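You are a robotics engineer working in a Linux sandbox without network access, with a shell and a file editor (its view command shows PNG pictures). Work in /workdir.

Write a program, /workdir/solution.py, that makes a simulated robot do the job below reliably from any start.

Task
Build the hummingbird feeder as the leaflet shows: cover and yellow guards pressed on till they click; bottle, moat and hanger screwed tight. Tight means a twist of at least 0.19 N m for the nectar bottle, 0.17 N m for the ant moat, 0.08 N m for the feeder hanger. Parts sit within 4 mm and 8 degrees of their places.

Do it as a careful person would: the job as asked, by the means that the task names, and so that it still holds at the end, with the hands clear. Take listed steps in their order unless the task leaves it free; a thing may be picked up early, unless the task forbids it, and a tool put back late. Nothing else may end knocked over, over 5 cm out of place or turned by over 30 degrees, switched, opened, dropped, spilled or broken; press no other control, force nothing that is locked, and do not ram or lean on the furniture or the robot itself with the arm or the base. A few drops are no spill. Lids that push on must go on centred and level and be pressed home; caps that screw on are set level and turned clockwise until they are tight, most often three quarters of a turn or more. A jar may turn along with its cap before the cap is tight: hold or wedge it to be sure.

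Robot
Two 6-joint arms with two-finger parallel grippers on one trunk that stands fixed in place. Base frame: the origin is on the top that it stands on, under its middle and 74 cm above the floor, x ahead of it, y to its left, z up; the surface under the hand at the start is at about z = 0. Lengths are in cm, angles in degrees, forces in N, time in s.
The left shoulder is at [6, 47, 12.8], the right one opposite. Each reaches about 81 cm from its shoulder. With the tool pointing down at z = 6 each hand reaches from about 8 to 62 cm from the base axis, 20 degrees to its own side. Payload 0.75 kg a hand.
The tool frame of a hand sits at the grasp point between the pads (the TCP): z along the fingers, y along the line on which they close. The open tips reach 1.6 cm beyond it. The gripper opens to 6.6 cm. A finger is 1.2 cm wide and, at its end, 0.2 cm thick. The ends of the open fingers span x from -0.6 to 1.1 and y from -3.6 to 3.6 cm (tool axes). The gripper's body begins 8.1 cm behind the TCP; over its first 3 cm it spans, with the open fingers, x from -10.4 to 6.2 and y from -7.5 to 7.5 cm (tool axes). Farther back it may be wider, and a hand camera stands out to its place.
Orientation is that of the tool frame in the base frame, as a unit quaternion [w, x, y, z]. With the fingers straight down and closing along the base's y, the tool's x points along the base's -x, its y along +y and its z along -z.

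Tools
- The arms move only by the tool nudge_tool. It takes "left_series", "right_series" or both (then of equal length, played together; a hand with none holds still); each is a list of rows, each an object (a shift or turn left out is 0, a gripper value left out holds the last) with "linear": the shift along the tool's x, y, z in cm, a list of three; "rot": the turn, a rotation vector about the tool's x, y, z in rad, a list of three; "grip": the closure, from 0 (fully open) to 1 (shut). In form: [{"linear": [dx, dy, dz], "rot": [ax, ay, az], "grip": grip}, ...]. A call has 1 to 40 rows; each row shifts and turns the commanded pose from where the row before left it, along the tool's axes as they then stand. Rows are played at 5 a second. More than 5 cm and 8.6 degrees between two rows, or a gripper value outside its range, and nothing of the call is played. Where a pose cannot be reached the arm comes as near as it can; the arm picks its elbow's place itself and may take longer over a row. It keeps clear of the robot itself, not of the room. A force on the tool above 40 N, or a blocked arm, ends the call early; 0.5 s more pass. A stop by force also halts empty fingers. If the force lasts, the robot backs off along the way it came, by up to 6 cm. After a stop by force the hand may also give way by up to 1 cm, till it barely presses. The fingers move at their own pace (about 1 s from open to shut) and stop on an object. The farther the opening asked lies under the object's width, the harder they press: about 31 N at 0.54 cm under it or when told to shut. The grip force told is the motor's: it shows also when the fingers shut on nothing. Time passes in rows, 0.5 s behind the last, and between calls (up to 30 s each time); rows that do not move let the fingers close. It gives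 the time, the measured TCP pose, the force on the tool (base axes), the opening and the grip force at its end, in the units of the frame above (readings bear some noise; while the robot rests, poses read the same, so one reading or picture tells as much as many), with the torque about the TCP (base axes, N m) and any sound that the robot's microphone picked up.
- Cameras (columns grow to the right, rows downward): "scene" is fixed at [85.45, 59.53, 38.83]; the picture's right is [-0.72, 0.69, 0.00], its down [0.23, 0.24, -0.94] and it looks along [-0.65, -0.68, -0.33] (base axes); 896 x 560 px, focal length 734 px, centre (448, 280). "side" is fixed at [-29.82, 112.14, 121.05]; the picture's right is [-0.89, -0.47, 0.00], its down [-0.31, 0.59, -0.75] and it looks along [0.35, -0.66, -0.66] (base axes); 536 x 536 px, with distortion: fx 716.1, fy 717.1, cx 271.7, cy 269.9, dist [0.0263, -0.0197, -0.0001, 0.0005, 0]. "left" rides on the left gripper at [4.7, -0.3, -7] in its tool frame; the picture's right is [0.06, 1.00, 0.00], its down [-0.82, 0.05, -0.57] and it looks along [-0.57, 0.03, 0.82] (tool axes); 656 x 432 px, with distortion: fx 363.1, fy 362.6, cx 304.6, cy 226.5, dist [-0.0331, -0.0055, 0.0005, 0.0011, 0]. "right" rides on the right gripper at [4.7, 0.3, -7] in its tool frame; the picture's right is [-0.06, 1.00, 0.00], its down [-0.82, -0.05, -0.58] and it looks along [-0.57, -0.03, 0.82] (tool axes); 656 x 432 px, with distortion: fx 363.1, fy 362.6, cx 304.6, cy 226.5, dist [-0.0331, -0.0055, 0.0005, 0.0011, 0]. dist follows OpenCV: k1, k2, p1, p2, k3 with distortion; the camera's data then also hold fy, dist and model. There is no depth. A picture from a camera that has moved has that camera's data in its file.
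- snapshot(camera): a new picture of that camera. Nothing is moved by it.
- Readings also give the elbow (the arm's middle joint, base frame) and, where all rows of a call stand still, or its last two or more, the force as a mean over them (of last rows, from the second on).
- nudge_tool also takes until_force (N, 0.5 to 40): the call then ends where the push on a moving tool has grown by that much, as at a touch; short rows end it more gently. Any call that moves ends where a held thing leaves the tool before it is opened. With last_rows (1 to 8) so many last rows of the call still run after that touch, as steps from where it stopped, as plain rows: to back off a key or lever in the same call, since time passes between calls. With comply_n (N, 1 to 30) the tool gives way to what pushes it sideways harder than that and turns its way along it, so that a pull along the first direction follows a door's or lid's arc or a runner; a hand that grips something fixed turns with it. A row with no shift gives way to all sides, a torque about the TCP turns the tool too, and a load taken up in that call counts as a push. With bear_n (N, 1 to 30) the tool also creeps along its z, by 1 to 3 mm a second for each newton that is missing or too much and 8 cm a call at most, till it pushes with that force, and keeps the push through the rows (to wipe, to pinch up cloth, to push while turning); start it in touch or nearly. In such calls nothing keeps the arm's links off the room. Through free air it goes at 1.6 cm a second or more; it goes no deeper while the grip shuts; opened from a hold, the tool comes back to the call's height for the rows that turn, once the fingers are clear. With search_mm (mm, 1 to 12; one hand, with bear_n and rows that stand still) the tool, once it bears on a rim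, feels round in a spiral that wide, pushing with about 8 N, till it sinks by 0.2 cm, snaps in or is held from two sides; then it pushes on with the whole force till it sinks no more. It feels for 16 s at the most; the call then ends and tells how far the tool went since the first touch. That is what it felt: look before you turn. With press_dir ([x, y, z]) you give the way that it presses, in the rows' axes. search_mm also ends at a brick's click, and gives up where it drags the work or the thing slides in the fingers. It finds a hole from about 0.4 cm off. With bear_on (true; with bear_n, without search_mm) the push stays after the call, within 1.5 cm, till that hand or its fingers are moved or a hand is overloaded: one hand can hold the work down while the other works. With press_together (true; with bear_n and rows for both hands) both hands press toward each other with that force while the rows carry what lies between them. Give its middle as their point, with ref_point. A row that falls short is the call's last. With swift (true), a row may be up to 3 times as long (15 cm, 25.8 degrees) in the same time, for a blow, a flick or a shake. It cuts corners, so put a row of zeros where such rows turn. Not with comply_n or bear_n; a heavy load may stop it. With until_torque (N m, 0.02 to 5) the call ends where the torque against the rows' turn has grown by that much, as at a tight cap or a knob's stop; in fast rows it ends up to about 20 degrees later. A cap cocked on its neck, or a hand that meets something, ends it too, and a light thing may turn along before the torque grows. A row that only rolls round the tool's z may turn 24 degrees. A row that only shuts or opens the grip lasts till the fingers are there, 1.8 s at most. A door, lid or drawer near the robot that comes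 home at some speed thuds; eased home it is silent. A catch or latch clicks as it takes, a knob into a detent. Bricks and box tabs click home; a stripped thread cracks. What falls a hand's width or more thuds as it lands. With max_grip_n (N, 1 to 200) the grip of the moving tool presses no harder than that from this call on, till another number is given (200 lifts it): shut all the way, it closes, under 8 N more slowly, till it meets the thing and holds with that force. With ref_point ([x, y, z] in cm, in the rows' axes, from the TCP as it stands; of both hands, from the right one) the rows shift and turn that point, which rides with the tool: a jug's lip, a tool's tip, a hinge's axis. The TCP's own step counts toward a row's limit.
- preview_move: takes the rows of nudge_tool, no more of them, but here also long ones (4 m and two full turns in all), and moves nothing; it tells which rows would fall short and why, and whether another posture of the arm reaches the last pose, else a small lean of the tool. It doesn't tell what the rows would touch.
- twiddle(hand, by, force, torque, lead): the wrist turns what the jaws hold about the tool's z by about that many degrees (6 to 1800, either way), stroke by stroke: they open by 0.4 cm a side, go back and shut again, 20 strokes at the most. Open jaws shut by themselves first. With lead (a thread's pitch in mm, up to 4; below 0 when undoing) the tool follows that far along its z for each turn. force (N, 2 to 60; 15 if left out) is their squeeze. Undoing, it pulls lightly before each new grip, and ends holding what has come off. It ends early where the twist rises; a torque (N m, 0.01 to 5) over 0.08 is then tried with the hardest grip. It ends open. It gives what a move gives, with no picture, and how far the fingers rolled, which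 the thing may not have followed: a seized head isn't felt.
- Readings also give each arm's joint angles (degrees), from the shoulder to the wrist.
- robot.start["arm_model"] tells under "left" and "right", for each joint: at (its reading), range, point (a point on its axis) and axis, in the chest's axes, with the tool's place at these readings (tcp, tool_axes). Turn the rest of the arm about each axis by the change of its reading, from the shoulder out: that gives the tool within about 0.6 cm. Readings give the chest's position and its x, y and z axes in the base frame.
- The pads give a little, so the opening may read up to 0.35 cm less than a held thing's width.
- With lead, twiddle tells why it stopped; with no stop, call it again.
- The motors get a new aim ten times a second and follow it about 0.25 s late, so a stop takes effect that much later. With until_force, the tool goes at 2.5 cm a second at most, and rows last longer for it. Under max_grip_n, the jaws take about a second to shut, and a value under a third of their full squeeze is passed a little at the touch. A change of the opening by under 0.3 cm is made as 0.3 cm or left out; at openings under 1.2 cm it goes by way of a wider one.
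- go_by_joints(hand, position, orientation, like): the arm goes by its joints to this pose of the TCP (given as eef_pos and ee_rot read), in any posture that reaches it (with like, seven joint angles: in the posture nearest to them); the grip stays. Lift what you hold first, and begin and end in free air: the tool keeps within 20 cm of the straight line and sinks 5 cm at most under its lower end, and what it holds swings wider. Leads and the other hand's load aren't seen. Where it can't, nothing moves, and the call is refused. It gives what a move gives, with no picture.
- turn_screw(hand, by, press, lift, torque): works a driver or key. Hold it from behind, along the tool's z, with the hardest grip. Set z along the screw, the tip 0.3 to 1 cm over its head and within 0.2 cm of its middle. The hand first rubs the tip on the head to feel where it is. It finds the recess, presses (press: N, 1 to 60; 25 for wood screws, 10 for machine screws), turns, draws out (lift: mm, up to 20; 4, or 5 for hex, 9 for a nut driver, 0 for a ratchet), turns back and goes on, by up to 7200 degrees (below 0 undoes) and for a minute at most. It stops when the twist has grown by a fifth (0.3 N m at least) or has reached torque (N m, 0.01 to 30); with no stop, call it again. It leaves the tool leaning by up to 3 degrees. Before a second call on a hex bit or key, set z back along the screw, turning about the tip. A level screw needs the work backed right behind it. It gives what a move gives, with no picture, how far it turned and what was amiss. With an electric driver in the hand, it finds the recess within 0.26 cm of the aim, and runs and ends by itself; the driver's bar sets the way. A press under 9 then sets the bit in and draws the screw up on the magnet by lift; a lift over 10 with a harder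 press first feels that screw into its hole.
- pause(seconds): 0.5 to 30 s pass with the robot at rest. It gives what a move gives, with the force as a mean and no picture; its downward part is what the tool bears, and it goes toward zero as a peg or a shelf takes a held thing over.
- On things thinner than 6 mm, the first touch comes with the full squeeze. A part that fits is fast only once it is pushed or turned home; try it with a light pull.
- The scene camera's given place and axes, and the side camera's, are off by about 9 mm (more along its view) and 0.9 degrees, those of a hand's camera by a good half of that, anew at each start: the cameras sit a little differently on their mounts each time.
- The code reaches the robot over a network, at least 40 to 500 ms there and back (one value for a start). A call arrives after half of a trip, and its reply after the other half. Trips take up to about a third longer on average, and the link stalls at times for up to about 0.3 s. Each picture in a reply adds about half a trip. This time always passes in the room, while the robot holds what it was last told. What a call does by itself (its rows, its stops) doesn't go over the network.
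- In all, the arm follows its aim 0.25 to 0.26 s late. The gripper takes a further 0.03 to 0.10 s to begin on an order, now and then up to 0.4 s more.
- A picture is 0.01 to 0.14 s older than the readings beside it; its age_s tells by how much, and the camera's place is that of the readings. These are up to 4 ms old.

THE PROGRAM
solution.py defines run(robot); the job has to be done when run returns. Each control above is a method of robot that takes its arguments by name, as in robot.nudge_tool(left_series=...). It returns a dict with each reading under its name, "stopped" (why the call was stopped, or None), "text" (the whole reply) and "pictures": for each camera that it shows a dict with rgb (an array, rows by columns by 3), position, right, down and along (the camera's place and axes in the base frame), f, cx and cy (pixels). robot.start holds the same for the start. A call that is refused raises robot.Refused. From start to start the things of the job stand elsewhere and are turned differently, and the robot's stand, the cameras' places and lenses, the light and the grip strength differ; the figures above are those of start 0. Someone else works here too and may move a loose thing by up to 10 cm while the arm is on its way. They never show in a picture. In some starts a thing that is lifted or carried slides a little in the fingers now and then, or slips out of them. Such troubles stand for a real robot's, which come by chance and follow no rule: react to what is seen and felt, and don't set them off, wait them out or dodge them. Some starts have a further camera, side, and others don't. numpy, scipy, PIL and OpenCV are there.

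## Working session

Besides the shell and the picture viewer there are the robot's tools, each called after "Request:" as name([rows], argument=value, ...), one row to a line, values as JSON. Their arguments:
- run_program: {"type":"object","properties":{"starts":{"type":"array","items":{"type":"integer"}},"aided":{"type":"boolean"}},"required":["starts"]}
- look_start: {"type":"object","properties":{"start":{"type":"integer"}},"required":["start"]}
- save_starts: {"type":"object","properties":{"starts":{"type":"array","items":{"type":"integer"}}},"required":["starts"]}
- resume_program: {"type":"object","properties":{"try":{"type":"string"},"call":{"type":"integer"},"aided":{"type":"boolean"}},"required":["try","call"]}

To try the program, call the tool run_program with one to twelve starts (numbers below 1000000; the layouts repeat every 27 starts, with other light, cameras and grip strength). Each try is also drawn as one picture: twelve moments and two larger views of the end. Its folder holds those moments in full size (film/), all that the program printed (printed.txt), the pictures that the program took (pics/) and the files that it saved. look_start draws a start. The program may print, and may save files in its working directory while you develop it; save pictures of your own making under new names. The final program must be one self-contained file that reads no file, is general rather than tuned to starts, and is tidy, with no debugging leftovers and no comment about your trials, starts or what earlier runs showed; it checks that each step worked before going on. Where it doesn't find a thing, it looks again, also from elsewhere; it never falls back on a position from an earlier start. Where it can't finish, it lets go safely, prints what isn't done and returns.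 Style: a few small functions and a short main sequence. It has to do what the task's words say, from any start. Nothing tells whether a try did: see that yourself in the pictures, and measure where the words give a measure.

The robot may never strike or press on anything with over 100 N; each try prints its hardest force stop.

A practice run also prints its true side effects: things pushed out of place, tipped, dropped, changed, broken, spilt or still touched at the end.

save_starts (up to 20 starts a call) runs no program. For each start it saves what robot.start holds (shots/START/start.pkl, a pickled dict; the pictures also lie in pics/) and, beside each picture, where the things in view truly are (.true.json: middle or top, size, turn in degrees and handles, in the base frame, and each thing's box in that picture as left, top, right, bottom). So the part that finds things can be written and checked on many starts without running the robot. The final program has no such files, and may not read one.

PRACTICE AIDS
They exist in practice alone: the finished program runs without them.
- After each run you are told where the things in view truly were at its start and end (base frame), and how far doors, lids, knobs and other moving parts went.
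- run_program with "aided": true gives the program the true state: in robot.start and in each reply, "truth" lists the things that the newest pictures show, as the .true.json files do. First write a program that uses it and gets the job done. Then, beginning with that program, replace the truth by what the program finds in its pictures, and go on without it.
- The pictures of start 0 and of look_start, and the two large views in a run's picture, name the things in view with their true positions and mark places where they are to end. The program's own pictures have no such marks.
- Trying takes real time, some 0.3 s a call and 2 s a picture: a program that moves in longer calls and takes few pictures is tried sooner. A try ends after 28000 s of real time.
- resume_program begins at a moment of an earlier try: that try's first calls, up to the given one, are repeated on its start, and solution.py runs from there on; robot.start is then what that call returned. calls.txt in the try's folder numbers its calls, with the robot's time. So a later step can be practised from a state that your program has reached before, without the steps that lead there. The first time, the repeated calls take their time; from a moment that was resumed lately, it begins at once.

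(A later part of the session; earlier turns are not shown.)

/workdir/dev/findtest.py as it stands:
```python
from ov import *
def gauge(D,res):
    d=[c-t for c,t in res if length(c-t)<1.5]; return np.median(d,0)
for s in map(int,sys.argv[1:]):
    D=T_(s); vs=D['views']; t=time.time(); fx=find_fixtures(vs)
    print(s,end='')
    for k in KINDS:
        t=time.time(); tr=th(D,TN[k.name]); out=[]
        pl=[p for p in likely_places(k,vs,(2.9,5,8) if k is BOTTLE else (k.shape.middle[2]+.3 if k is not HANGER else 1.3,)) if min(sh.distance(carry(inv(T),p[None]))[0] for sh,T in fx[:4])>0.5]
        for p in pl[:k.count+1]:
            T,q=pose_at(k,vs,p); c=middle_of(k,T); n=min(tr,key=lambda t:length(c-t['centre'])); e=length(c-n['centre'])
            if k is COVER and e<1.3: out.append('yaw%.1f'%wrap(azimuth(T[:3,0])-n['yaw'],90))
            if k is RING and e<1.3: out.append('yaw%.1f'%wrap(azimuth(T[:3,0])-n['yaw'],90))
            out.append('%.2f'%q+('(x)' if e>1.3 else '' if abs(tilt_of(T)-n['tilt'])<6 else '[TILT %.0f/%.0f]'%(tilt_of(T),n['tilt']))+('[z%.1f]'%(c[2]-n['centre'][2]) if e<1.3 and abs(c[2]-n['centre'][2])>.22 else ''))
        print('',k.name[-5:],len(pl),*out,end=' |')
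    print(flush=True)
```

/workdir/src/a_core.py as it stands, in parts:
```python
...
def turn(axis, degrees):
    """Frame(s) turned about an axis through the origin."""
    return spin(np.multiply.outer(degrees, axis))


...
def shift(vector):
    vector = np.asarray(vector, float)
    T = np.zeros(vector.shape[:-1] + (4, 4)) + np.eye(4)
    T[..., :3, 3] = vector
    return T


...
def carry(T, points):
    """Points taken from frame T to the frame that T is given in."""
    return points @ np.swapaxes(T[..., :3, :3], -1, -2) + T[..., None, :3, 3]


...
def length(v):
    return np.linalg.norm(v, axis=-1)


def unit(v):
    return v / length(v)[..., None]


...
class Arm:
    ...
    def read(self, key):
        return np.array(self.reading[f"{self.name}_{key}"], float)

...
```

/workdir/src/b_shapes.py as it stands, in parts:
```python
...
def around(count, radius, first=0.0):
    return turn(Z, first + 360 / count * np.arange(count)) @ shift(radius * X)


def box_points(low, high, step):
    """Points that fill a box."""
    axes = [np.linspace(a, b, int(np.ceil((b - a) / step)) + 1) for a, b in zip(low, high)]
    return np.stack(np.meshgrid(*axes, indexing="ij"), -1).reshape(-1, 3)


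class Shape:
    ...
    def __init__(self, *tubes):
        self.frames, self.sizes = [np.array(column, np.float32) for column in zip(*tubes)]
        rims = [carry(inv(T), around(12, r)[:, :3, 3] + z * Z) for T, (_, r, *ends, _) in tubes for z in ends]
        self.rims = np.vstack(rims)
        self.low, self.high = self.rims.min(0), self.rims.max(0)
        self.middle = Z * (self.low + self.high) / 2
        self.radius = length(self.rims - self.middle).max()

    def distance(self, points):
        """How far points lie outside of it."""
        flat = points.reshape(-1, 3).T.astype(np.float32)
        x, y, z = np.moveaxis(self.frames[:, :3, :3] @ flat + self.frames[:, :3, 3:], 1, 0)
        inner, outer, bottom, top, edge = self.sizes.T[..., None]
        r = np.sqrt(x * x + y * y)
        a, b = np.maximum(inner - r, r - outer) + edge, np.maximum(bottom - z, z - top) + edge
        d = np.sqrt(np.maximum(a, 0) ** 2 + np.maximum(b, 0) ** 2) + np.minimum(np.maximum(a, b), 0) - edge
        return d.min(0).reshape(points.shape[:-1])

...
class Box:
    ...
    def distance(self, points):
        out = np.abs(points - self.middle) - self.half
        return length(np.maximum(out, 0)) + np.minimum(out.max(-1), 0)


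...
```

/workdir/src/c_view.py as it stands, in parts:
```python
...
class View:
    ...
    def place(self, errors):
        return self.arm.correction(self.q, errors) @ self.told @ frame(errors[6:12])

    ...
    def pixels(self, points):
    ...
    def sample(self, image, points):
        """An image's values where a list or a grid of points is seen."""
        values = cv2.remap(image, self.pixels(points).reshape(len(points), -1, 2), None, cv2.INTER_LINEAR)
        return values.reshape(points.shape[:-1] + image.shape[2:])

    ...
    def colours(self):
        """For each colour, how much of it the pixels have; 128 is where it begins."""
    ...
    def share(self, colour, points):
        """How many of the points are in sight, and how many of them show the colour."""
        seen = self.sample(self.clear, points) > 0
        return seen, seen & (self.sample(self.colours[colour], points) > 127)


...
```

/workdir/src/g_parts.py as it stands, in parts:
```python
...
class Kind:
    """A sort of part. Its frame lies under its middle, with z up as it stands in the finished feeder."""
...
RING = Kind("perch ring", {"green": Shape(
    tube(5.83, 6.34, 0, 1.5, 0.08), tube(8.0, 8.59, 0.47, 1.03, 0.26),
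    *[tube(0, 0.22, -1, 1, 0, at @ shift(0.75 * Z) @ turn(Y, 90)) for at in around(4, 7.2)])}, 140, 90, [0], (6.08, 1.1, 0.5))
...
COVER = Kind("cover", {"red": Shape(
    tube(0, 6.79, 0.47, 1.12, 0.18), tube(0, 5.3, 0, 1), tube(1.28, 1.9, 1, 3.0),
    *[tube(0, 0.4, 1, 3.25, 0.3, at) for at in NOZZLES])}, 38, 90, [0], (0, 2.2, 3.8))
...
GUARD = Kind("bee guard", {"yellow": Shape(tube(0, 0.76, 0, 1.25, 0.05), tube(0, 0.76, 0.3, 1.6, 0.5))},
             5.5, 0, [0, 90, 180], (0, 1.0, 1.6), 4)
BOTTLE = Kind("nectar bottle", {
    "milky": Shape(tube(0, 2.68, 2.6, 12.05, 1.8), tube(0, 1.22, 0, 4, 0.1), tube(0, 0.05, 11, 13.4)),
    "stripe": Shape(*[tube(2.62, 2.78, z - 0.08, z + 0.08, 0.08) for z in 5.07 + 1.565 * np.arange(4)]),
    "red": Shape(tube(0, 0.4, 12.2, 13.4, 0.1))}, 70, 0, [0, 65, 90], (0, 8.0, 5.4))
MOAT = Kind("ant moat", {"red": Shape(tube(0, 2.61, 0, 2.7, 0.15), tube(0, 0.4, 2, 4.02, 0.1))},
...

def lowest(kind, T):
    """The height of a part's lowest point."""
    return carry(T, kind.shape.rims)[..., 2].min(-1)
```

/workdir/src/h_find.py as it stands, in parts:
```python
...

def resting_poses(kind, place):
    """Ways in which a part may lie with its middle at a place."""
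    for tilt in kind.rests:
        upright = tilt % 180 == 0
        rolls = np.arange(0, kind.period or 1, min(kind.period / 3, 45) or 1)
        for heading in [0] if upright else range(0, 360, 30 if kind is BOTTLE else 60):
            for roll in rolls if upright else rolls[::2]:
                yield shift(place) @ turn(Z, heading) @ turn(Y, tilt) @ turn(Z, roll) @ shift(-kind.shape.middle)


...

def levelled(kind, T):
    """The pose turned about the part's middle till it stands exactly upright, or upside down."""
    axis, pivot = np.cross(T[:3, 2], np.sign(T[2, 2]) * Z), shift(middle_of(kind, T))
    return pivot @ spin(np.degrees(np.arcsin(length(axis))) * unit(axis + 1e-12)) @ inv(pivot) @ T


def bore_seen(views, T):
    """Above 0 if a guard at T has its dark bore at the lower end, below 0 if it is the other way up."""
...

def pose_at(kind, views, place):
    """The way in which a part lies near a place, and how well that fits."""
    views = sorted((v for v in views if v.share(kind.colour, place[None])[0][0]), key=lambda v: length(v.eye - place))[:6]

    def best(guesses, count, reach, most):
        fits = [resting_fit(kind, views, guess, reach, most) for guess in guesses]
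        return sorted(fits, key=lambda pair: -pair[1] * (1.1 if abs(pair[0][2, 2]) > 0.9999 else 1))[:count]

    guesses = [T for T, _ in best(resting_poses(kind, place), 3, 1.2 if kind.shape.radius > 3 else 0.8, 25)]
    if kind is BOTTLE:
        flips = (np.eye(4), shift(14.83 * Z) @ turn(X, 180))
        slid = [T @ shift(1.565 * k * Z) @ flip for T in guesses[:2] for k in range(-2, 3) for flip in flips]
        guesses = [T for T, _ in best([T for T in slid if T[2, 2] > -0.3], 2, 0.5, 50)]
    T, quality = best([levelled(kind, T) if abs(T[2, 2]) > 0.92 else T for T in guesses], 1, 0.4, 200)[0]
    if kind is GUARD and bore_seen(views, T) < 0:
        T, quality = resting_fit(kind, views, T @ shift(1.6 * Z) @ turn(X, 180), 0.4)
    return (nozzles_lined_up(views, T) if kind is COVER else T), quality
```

View /workdir/view/m.png

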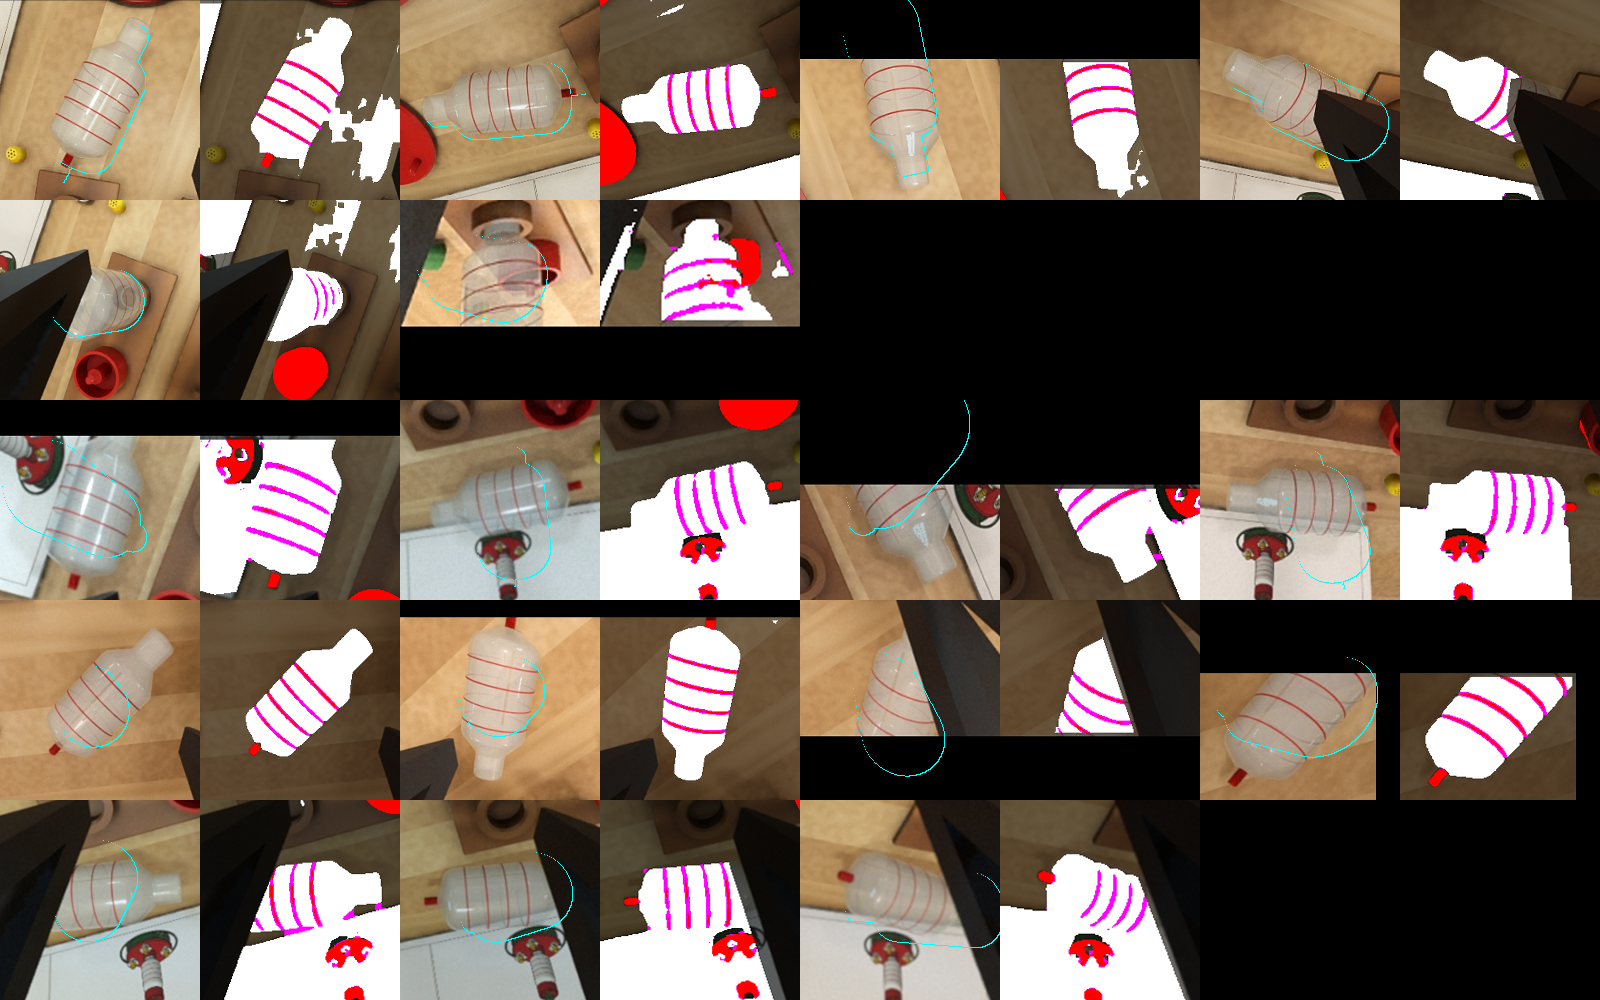

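```bash
cd /workdir; python3 - <<'E'
s=open('src/g_parts.py').read()
s=s.replace('''for z in 5.07 + 1.565 * np.arange(4)])''','''for z in STRIPES])''').replace('BOTTLE = Kind(','STRIPES = 5.07 + 1.565 * np.arange(4)\nBOTTLE = Kind(').replace('70, 0, [0, 65, 90]','70, 0, [0, 57, 68, 79, 90]')
s=s.replace('''def lowest(kind, T):
    """The height of a part's lowest point."""
    return carry(T, kind.shape.rims)[..., 2].min(-1)
''','''def lowest(kind, T):
    """The height of a part's lowest point."""
    return carry(T, kind.shape.skin)[..., 2].min(-1)


def standing_on(kind, T, height):
    return shift(np.multiply.outer(height - lowest(kind, T), Z)) @ T
''')
open('src/g_parts.py','w').write(s)
s=open('src/b_shapes.py').read()
i=s.index('        rims = ['); j=s.index('    def distance')
s=s[:i]+'''        self.skin = np.vstack([carry(inv(T), around(24, radius)[:, :3, 3] + z * Z) for T, (_, r, low, high, e) in tubes
                               for radius, z in ((r - e, low), (r, low + e), (r, high - e), (r - e, high))])
        self.low, self.high = self.skin.min(0), self.skin.max(0)
        self.middle = Z * (self.low + self.high) / 2
        self.radius = length(self.skin - self.middle).max()

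'''+s[j:]
open('src/b_shapes.py','w').write(s)
s=open('src/h_find.py').read()
i=s.index('def resting_poses'); j=s.index('def levelled')
s=s[:i]+'''def resting_poses(kind, place, floor):
    """Ways in which a part may lie with its middle over a place."""
    poses = []
    for tilt in kind.rests:
        upright = tilt % 180 == 0
        rolls = np.arange(0, kind.period or 1, min(kind.period / 3, 45) or 1)
        poses += [turn(Z, heading) @ turn(Y, tilt) @ turn(Z, roll)
                  for heading in ([0] if upright else range(0, 360, 12 if kind is BOTTLE else 60))
                  for roll in (rolls if upright else rolls[::2])]
    return standing_on(kind, shift(place) @ np.array(poses) @ shift(-kind.shape.middle), floor)


def striped_poses(views, poses):
    """Of the bottle's poses, shifted about, those whose stripes and stud fall best on the pictures'."""
    poses = (shift(box_points((-4, -4, 0), (4, 4, 0), 0.5))[:, None] @ poses).reshape(-1, 4, 4).astype(np.float32)
    axis, score = poses[:, None, :3, 2], np.zeros(len(poses))
    middles, arc = poses[:, None, :3, 3] + np.float32(STRIPES)[:, None] * axis, np.radians(np.float32([-50, -17, 17, 50]))
    for view in views[:4]:
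        across = unit(np.cross(axis, np.float32(view.eye) - middles))
        out = np.cross(across, axis)[:, :, None] * np.cos(arc)[:, None] + across[:, :, None] * np.sin(arc)[:, None]
        for colour, points in (("stripe", middles[:, :, None] + 2.7 * out), ("red", poses[:, None, :3, 3] + 12.9 * axis)):
            mask = np.float32(view.colours[colour] > 127) * view.clear
            near = np.clip(cv2.GaussianBlur(mask, (0, 0), 3) - cv2.GaussianBlur(mask, (0, 0), 10), -0.1, 0.2)
            score += view.sample(near, points.reshape(len(poses), -1, 3)).mean(1) * (1 if colour == "stripe" else 0.2)
    best = []
    while len(best) < 6:
        best.append(poses[score.argmax()].astype(float))
        score[length(poses[:, :3, 3] - best[-1][:3, 3]) < 1.5] = -np.inf
    return best


def resting_fit(kind, views, guess, reach=0.6, most=200, rise=1.0):
    """Fits a part that lies still; one that stands upright is taken to stay so."""
    tilt = 0.001 if abs(guess[2, 2]) > 0.9999 else 15
    return fit(kind, views, guess, (2, 2, rise, tilt, tilt, 30), reach, most=most)


'''+s[j:]
s=s[:s.index('def pose_at')]+'''def spokes_lined_up(views, T):
    """The ring's pose, turned about its axis to where the pictures show its spokes."""
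    poses = T @ turn(Z, np.arange(-45, 45))
    points = carry(poses, np.vstack([around(4, r)[:, :3, 3] + 0.75 * Z for r in (6.9, 7.2, 7.5)]))
    seen, green = np.sum([view.share("green", points) for view in views], axis=(0, 3))
    return poses[np.convolve(green / (seen + 1), np.hanning(7), "same").argmax()]


def pose_at(kind, views, place, floors):
    """The way in which a part lies near a place on one of these floors, and how well that fits."""
    views = sorted((v for v in views if v.share(kind.colour, place[None])[0][0]), key=lambda v: length(v.eye - place))[:6]
    guesses = np.vstack([resting_poses(kind, place, floor) for floor in floors])
    guesses = striped_poses(views, guesses) if kind is BOTTLE else guesses
    fits = [resting_fit(kind, views, T, 1.2 if kind.shape.radius > 6 and kind is not BOTTLE else 0.7, 30, 0.1) for T in guesses]
    final = []
    for T, _ in sorted(fits, key=lambda pair: -pair[1])[:4]:
        floor = min(floors, key=lambda height: abs(height - lowest(kind, T)))
        if abs(T[2, 2]) > 0.92:
            final.append(resting_fit(kind, views, standing_on(kind, levelled(kind, T), floor), 0.4, rise=0.02))
        else:
            T, quality = resting_fit(kind, views, T, 0.4)
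            final.append((T, quality * (0.9 if -0.3 < lowest(kind, T) - floor < 0.8 else 0.6)))
    T, quality = max(final, key=lambda pair: pair[1])
    if kind is GUARD and bore_seen(views, T) < 0:
        T, quality = resting_fit(kind, views, T @ shift(1.6 * Z) @ turn(X, 180), 0.4, rise=0.02)
    return {COVER: nozzles_lined_up, RING: spokes_lined_up}.get(kind, lambda _, T: T)(views, T), quality
'''
open('src/h_find.py','w').write(s)
s=open('src/c_view.py').read()
s=s.replace('''        values = cv2.remap(image, self.pixels(points).reshape(len(points), -1, 2), None, cv2.INTER_LINEAR)
        return values.reshape(points.shape[:-1] + image.shape[2:])''','''        pixels = self.pixels(points).reshape(len(points), -1, 2)
        values = [cv2.remap(image, rows, None, cv2.INTER_LINEAR) for rows in np.array_split(pixels, len(points) // 30000 + 1)]
        return np.vstack(values).reshape(points.shape[:-1] + image.shape[2:])''')
open('src/c_view.py','w').write(s)
s=open('dev/findtest.py').read()
s=s.replace("pose_at(k,vs,p)","pose_at(k,vs,p,(lambda d:[.7] if d<-.7 and k is not BOTTLE else [0] if d>.7 else [0,.7])(min(sh.distance(carry(inv(T),p[None]*[1,1,0]-.15*Z))[0] for sh,T in fx[4::2])-(3 if k is BOTTLE else 0)))").replace("(2.9,5,8)","(5,8)")
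open('dev/findtest.py','w').write(s)
E
cd dev; export OMP_NUM_THREADS=1 OPENBLAS_NUM_THREADS=1; time (python3 findtest.py 27 28 29 30 31 32 >/tmp/o1 2>&1 & python3 findtest.py 33 34 35 36 37 38 >/tmp/o2 2>&1; wait); cat /tmp/o1 /tmp/o2
```

```text
27 basin 2 0.43(x) 0.80 |  ring 1 yaw-0.3 0.77 | cover 2 yaw-0.4 0.95 0.38(x) | lower 7 0.46 0.38 0.76 0.63 0.24(x) | guard 4 0.87 0.78 0.60 0.76 | ottle 5 0.67 0.62 |  moat 10 1.10 0.12(x) | anger 1 0.58 |
28 basin 2 0.29(x) 0.82 |  ring 1 yaw0.4 0.97 | cover 2 yaw0.3 0.85 0.30(x) | lower 8 0.76 0.76 0.81 0.67 0.29(x) | guard 4 1.06 0.97 0.88 0.79 | ottle 6 0.58 0.08(x) |  moat 10 0.92 0.13(x) | anger 5 0.40 0.18(x) |
29 basin 2 0.43(x) 0.87 |  ring 1 yaw0.1 0.91 | cover 2 yaw-0.2 0.93 0.26(x) | lower 7 0.42 0.68 0.61 0.71 0.34(x) | guard 4 0.94 0.68 0.78 0.79 | ottle 6 0.69 0.10(x) |  moat 9 1.00 0.18(x) | anger 3 0.59 0.19(x) |
30 basin 2 0.34(x) 0.82 |  ring 1 yaw0.0 0.86 | cover 2 yaw0.0 1.00 0.35(x) | lower 8 0.81 0.75 0.62 0.70 0.28(x) | guard 4 0.93 1.07 1.21 0.69 | ottle 5 0.59 0.12(x) |  moat 8 1.10 0.13(x) | anger 2 0.92 0.12(x) |
31 basin 2 0.48(x) 0.83 |  ring 1 yaw-0.9 0.79 | cover 2 yaw-0.6 1.03 0.27(x) | lower 5 0.61 0.70 0.42 0.71 0.37(x) | guard 4 0.90 0.93 0.88 0.74 | ottle 11 0.80 0.09(x) |  moat 8 1.03 0.19(x) | anger 2 0.23[TILT 81/90][z0.3] 0.12(x) |
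32 basin 2 0.40(x) 0.81 |  ring 1 yaw0.7 0.98 | cover 2 yaw0.6 0.91 0.29(x) | lower 14 0.67 0.64 0.56 0.66 0.22(x) | guard 4 1.12 0.92 0.84 0.80 | ottle 12 0.58 0.59 |  moat 11 0.93 0.23(x) | anger 5 0.78 0.11(x) |
33 basin 2 0.42(x) 0.95 |  ring 1 yaw-0.8 0.75 | cover 2 yaw-0.1 0.90 0.36(x) | lower 4 0.50[TILT 10/0][z0.3] 0.68 0.65 0.68 | guard 4 0.71 0.75 0.79 0.81 | ottle 5 0.61 0.04(x) |  moat 8 0.94 0.20(x) | anger 1 0.72 |
34 basin 2 0.52(x) 0.80 |  ring 1 yaw0.1 0.72 | cover 2 yaw0.5 0.87 0.27(x) | lower 6 0.67 0.75 0.59 0.76 0.20(x) | guard 4 0.91 0.94 1.07 0.46 | ottle 5 0.57 0.52 |  moat 10 1.01 0.21(x) | anger 2 0.93 0.15(x) |
35 basin 2 0.39(x) 0.90 |  ring 1 yaw-0.6 0.99 | cover 2 yaw-0.7 1.06 0.27(x) | lower 6 0.64 0.69 0.71 0.68 0.31(x) | guard 4 0.93 0.95 0.83 0.70 | ottle 5 0.83 0.07(x) |  moat 10 0.98 0.16(x) | anger 5 0.90 0.13(x) |
36 basin 2 0.45(x) 0.97 |  ring 1 yaw0.2 0.91 | cover 2 yaw0.2 0.93 0.38(x) | lower 7 0.53 0.63 0.73 0.67 0.25(x) | guard 4 1.06 0.67 0.93 0.87 | ottle 6 0.78 0.08(x) |  moat 9 1.01 0.16(x) | anger 4 0.80 0.20(x) |
37 basin 2 0.48(x) 0.91 |  ring 1 yaw0.2 0.83 | cover 2 yaw0.6 0.86 0.42(x) | lower 9 0.56 0.73 0.57 0.62 0.30(x) | guard 4 1.11 0.83 0.86 0.80 | ottle 7 0.58(x) 0.53 |  moat 10 1.00 0.19(x) | anger 3 0.53[TILT 100/90] 0.08(x) |
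38 basin 2 0.38(x) 0.79 |  ring 1 yaw0.9 0.95 | cover 2 yaw0.6 0.97 0.35(x) | lower 6 0.58 0.58 0.68 0.61 0.28(x) | guard 4 0.68 0.75 0.68 0.62 | ottle 3 0.63 0.11(x) |  moat 10 0.84 0.13(x) | anger 3 0.76 0.20(x) |
real	0m43.528s
user	1m24.050s
sys	0m1.029s
```

```bash
cd /workdir; ls; wc -l src/*.py; cat src/a_core.py src/b_shapes.py
```

```text
dev
pics
runs
shots
solution.py
src
start0
tools
view
  222 src/a_core.py
   77 src/b_shapes.py
   90 src/c_view.py
   87 src/d_calib.py
   24 src/e_tour.py
   51 src/f_fit.py
   57 src/g_parts.py
  164 src/h_find.py
  772 total
from functools import cached_property

import cv2
import numpy as np
from scipy.optimize import least_squares
from scipy.spatial import cKDTree
from scipy.spatial.distance import cdist
from scipy.spatial.transform import Rotation

cv2.setNumThreads(1)
X, Y, Z = np.eye(3)


class Trouble(Exception):
    """A step did not work out."""


# ---------------------------------------------------------------- frames (4 x 4, cm, degrees)

def turn(axis, degrees):
    """Frame(s) turned about an axis through the origin."""
    return spin(np.multiply.outer(degrees, axis))


def spin(vector):
    """Frame(s) turned by a rotation vector."""
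    vector = np.asarray(vector, float)
    T = np.zeros(vector.shape[:-1] + (4, 4))
    T[..., :3, :3] = Rotation.from_rotvec(vector.reshape(-1, 3), degrees=True).as_matrix().reshape(vector.shape + (3,))
    T[..., 3, 3] = 1
    return T


def shift(vector):
    vector = np.asarray(vector, float)
    T = np.zeros(vector.shape[:-1] + (4, 4)) + np.eye(4)
    T[..., :3, 3] = vector
    return T


def frame(six):
    """Frame from a shift and a rotation vector."""
    return shift(six[..., :3]) @ spin(six[..., 3:])


def six_of(T):
    return np.r_[T[:3, 3], Rotation.from_matrix(T[:3, :3]).as_rotvec(degrees=True)]


def inv(T):
    return np.linalg.inv(T)


def carry(T, points):
    """Points taken from frame T to the frame that T is given in."""
    return points @ np.swapaxes(T[..., :3, :3], -1, -2) + T[..., None, :3, 3]


def blend(A, B, parts):
    """Frames on the straight way from A to B."""
    parts = np.asarray(parts, float)[:, None]
    return shift(parts * (B[:3, 3] - A[:3, 3])) @ A @ spin(parts * six_of(inv(A) @ B)[3:])


def length(v):
    return np.linalg.norm(v, axis=-1)


def unit(v):
    return v / length(v)[..., None]


def wrap(angle, period=360.0):
    return (angle + period / 2) % period - period / 2


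def azimuth(v):
    return np.degrees(np.arctan2(v[..., 1], v[..., 0]))


def tilt_of(T):
    """Angle between a frame's z and the vertical."""
    return np.degrees(np.arccos(np.clip(T[..., 2, 2], -1, 1)))


TOOL_DOWN = turn(Y, 180)


# ---------------------------------------------------------------- arms

UPPER_ARM, FOREARM, HAND = np.array([6.0, 0.0, 30.0]), 30.0, 20.0
JOINTS = [0, 1, 3, 4, 5, 6]
FULL_GAP = 6.6


def links(q):
    """Elbow, wrist and tool frames, from the shoulder, at joint angles q."""
    q = np.moveaxis(q, -1, 0)
    elbow = turn(Z, q[0]) @ turn(Y, q[1]) @ shift(UPPER_ARM) @ turn(Y, q[2])
    wrist = elbow @ shift(FOREARM * Z) @ turn(Z, q[3]) @ turn(Y, q[4])
    return elbow, wrist, wrist @ turn(Z, q[5]) @ shift(HAND * Z)


def angles_for(T):
    """Joint angles for tool frame(s) T, given from the shoulder; NaN out of reach."""
    w = T[..., :3, 3] - HAND * T[..., :3, 2]
    upper, rake = length(UPPER_ARM), np.arctan2(UPPER_ARM[0], UPPER_ARM[2])
    cos_bend = (length(w) ** 2 - upper ** 2 - FOREARM ** 2) / (2 * upper * FOREARM)
    bend = np.arccos(np.clip(cos_bend, -1, 1))
    lift = np.arctan2(length(w[..., :2]), w[..., 2]) - np.arctan2(FOREARM * np.sin(bend), upper + FOREARM * np.cos(bend))
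    M = turn(Y, -np.degrees(lift + bend)) @ turn(Z, -azimuth(w)) @ T
    side = np.where(M[..., 0, 2] < 0, -1, 1)
    q = np.stack([np.arctan2(w[..., 1], w[..., 0]), lift - rake, bend + rake,
                  np.arctan2(side * M[..., 1, 2], side * M[..., 0, 2]), side * np.arccos(np.clip(M[..., 2, 2], -1, 1)),
                  np.arctan2(side * M[..., 2, 1], -side * M[..., 2, 0])], -1)
    return np.where(np.abs(cos_bend)[..., None] < 1, np.degrees(q), np.nan)


def sag_and_friction(q):
    """Degrees by which each soft joint sinks under the arm's weight, and lags by its friction."""
    elbow, wrist, tool = links(q)
    out = turn(Z, q[..., 0])[..., :3, 0]
    hand = tool[..., :3, 3] - 11 * tool[..., :3, 2] - 0.8 * tool[..., :3, 0]
    e, w, h = [(p * out).sum(-1) for p in (elbow[..., :3, 3], wrist[..., :3, 3], hand)]
    at_elbow = 0.037 * (w - e) + 0.083 * (h - e)
    at_shoulder = at_elbow + 0.196 * e
    at_wrist = 0.083 * np.cross(hand - wrist[..., :3, 3], wrist[..., :3, 1])[..., 2]
    none = np.zeros_like(e)
    torque = np.stack([none, at_shoulder, at_elbow, none, at_wrist, none], -1)
    return torque * [0, 0.16, 0.16, 0, 0.5, 0], [0.2, 0.12, 0.12, 0.15, 0.17, 0.3] + 0.08 * np.abs(torque)


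class Arm:
    """One arm. Its frames are true ones: readings and commands pass through its calibration."""

    def __init__(self, robot, name, reading):
        self.robot, self.name, self.reading = robot, name, reading
        model = robot.start["arm_model"][name]
        self.side = 1 if name == "left" else -1
        self.signs = np.array([-self.side, 1, 1, -self.side, 1, -self.side])
        self.limits = np.array(model["range"])[JOINTS]
        self.shoulder = shift(np.add(model["point"][1], robot.start["chest position"]))
        self.errors = np.zeros(18)      # joint offsets, camera mount, shoulder place
        self.cast = np.ones(3)          # colour gains of its camera
        self.command = None             # the commanded frame, while it is known
        self.trim = np.zeros(6)         # learnt addition to the joint commands

    def read(self, key):
        return np.array(self.reading[f"{self.name}_{key}"], float)

    def call(self, tool, **arguments):
        reply = getattr(self.robot, tool)(**arguments)
        self.reading.update(reply)
        return reply

    def joints(self):
        return self.read("joint angles")[JOINTS] * self.signs

    def tool_at(self, q, errors=None):
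        errors = self.errors if errors is None else errors
        return self.shoulder @ frame(errors[12:]) @ links(q + errors[:6])[2]

    def correction(self, q, errors=None):
        """What takes a frame read at joint angles q to the true one."""
        return self.tool_at(q, errors) @ inv(self.shoulder @ links(q)[2])

    def pose(self):
        T = shift(self.read("eef_pos"))
        T[:3, :3] = Rotation.from_quat(np.roll(self.read("ee_rot"), -1)).as_matrix()
        return self.correction(self.joints()) @ T

    def solve(self, T, margin=3.0):
        """Joint readings that put the tool at frame(s) T; NaN where there are none."""
        q = angles_for(inv(self.shoulder @ frame(self.errors[12:])) @ T) - self.errors[:6]
        q[..., 5] = wrap(q[..., 5])
        fits = (q > self.limits[:, 0] + margin) & (q < self.limits[:, 1] - margin)
        return np.where(fits.all(-1, keepdims=True) & (q[..., 2:3] > 25), q, np.nan)

    def aim(self, q, heading):
        """The command that brings the joints to q while they move by `heading`."""
        sag, friction = sag_and_friction(q)
        return self.shoulder @ links(q - sag + friction * np.tanh(heading / 0.05) + self.trim)[2]

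    def swing(self, q):
        """Goes through free air by the joints."""
        self.trim = np.zeros(6)
        goal = self.aim(q, q - self.joints())
        quat = np.roll(Rotation.from_matrix(goal[:3, :3]).as_quat(), 1)
        self.call("go_by_joints", hand=self.name, position=goal[:3, 3].tolist(), orientation=quat.tolist(),
                  like=np.insert(q * self.signs, 2, 0).tolist())
        self.command = goal

    def play(self, rows, **options):
        return self.call("nudge_tool", **{self.name + "_series": rows}, **options)

    def follow(self, qs, **options):
        """Plays one row for each set of joint angles."""
        now = self.solve(self.pose(), margin=0)
        heading = np.diff(np.vstack([now, qs]), axis=0)
        aims = self.aim(qs, heading)
        steps = [six_of(inv(a) @ b) for a, b in zip([self.command, *aims], aims)]
        self.play([{"linear": s[:3].tolist(), "rot": np.radians(s[3:]).tolist()} for s in steps], **options)
        self.command = aims[-1]

    def line(self, T, pace=2.0, **options):
        """Moves the tool straight to frame T, by `pace` cm a row."""
        here = self.pose()
        way = six_of(inv(here) @ T)
        count = int(np.clip(np.ceil(max(length(way[:3]) / pace, length(way[3:]) / 6)), 1, 38))
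        qs = self.solve(blend(here, T, np.arange(1, count + 1) / count), margin=0)
        if np.isnan(qs).any():
            raise Trouble(f"the {self.name} arm cannot reach that far")
        self.follow(qs, **options)

    def look(self):
        return View(self.robot.snapshot(camera=self.name)["pictures"][self.name], self)

    def leaning(self, point, lean=0.0, yaw=0.0, bank=0.0):
        """The tool pointing down at a point, leaning away from the shoulder; mirrored between the arms."""
        out = azimuth(np.asarray(point) - self.shoulder[:3, 3])
        return (shift(point) @ turn(Z, out) @ turn(Y, -lean) @ turn(X, self.side * bank)
                @ turn(Z, self.side * yaw) @ TOOL_DOWN)
# ---------------------------------------------------------------- shapes

def tube(inner, outer, bottom, top, edge=0.0, at=np.eye(4)):
    """A tube with rounded edges about the z of frame `at`; a solid one if `inner` is 0."""
    return inv(at), (inner or -outer, outer, bottom, top, edge)


def around(count, radius, first=0.0):
    return turn(Z, first + 360 / count * np.arange(count)) @ shift(radius * X)


def box_points(low, high, step):
    """Points that fill a box."""
    axes = [np.linspace(a, b, int(np.ceil((b - a) / step)) + 1) for a, b in zip(low, high)]
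    return np.stack(np.meshgrid(*axes, indexing="ij"), -1).reshape(-1, 3)


class Shape:
    """A solid made of tubes."""

    def __init__(self, *tubes):
        self.frames, self.sizes = [np.array(column, np.float32) for column in zip(*tubes)]
        self.skin = np.vstack([carry(inv(T), around(24, radius)[:, :3, 3] + z * Z) for T, (_, r, low, high, e) in tubes
                               for radius, z in ((r - e, low), (r, low + e), (r, high - e), (r - e, high))])
        self.low, self.high = self.skin.min(0), self.skin.max(0)
        self.middle = Z * (self.low + self.high) / 2
        self.radius = length(self.skin - self.middle).max()

    def distance(self, points):
        """How far points lie outside of it."""
        flat = points.reshape(-1, 3).T.astype(np.float32)
        x, y, z = np.moveaxis(self.frames[:, :3, :3] @ flat + self.frames[:, :3, 3:], 1, 0)
        inner, outer, bottom, top, edge = self.sizes.T[..., None]
        r = np.sqrt(x * x + y * y)
        a, b = np.maximum(inner - r, r - outer) + edge, np.maximum(bottom - z, z - top) + edge
        d = np.sqrt(np.maximum(a, 0) ** 2 + np.maximum(b, 0) ** 2) + np.minimum(np.maximum(a, b), 0) - edge
        return d.min(0).reshape(points.shape[:-1])

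    @cached_property
    def inside(self):
        """An even spread of points within it."""
        points = box_points(self.low, self.high, self.radius / 24)
        points = points[self.distance(points) < -0.08]
        return points[np.random.default_rng(0).permutation(len(points))[:250]]

    def graze(self, eyes, rays, reach):
        """Where rays come nearest to it or cut deepest into it, and its distance there."""
        ends = (np.array([self.low - reach, self.high + reach])[:, None] - eyes) / (rays + 1e-9)
        near, far = ends.min(0).max(-1), ends.max(0).min(-1)
        best, span = (near + far) / 2, np.abs(far - near) / 2
        for count in (21, 7, 5):
            t = best[:, None] + span[:, None] * np.linspace(-1, 1, count)
            d = self.distance(eyes[:, None] + t[..., None] * rays[:, None])
            best, span = t[np.arange(len(t)), d.argmin(1)], span * 2 / (count - 1)
        return eyes + best[:, None] * rays, d.min(1)

    def slope(self, points, step=0.08):
        steps = step * np.eye(3)
        return self.distance(points[:, None] + steps) - self.distance(points[:, None] - steps)


class Box:
    def __init__(self, low, high):
        self.middle, self.half = np.add(high, low) / 2, np.subtract(high, low) / 2
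        self.radius = length(self.half)

    def distance(self, points):
        out = np.abs(points - self.middle) - self.half
        return length(np.maximum(out, 0)) + np.minimum(out.max(-1), 0)


# A finger's sections in the tool frame, from the tip back: z, least and most x, least and most y beyond the gap.
FINGER = np.array([[1.6, -0.2, 0.9, 0.0, 0.25], [-4.9, -2.0, 2.9, 0.5, 3.3], [-7.5, -1.5, 2.7, 0.6, 3.3]])


def finger_corners(gap, side):
    return np.array([(x, side * (gap / 2 + y), row[0]) for row in FINGER for x in row[1:3] for y in row[3:]])
```

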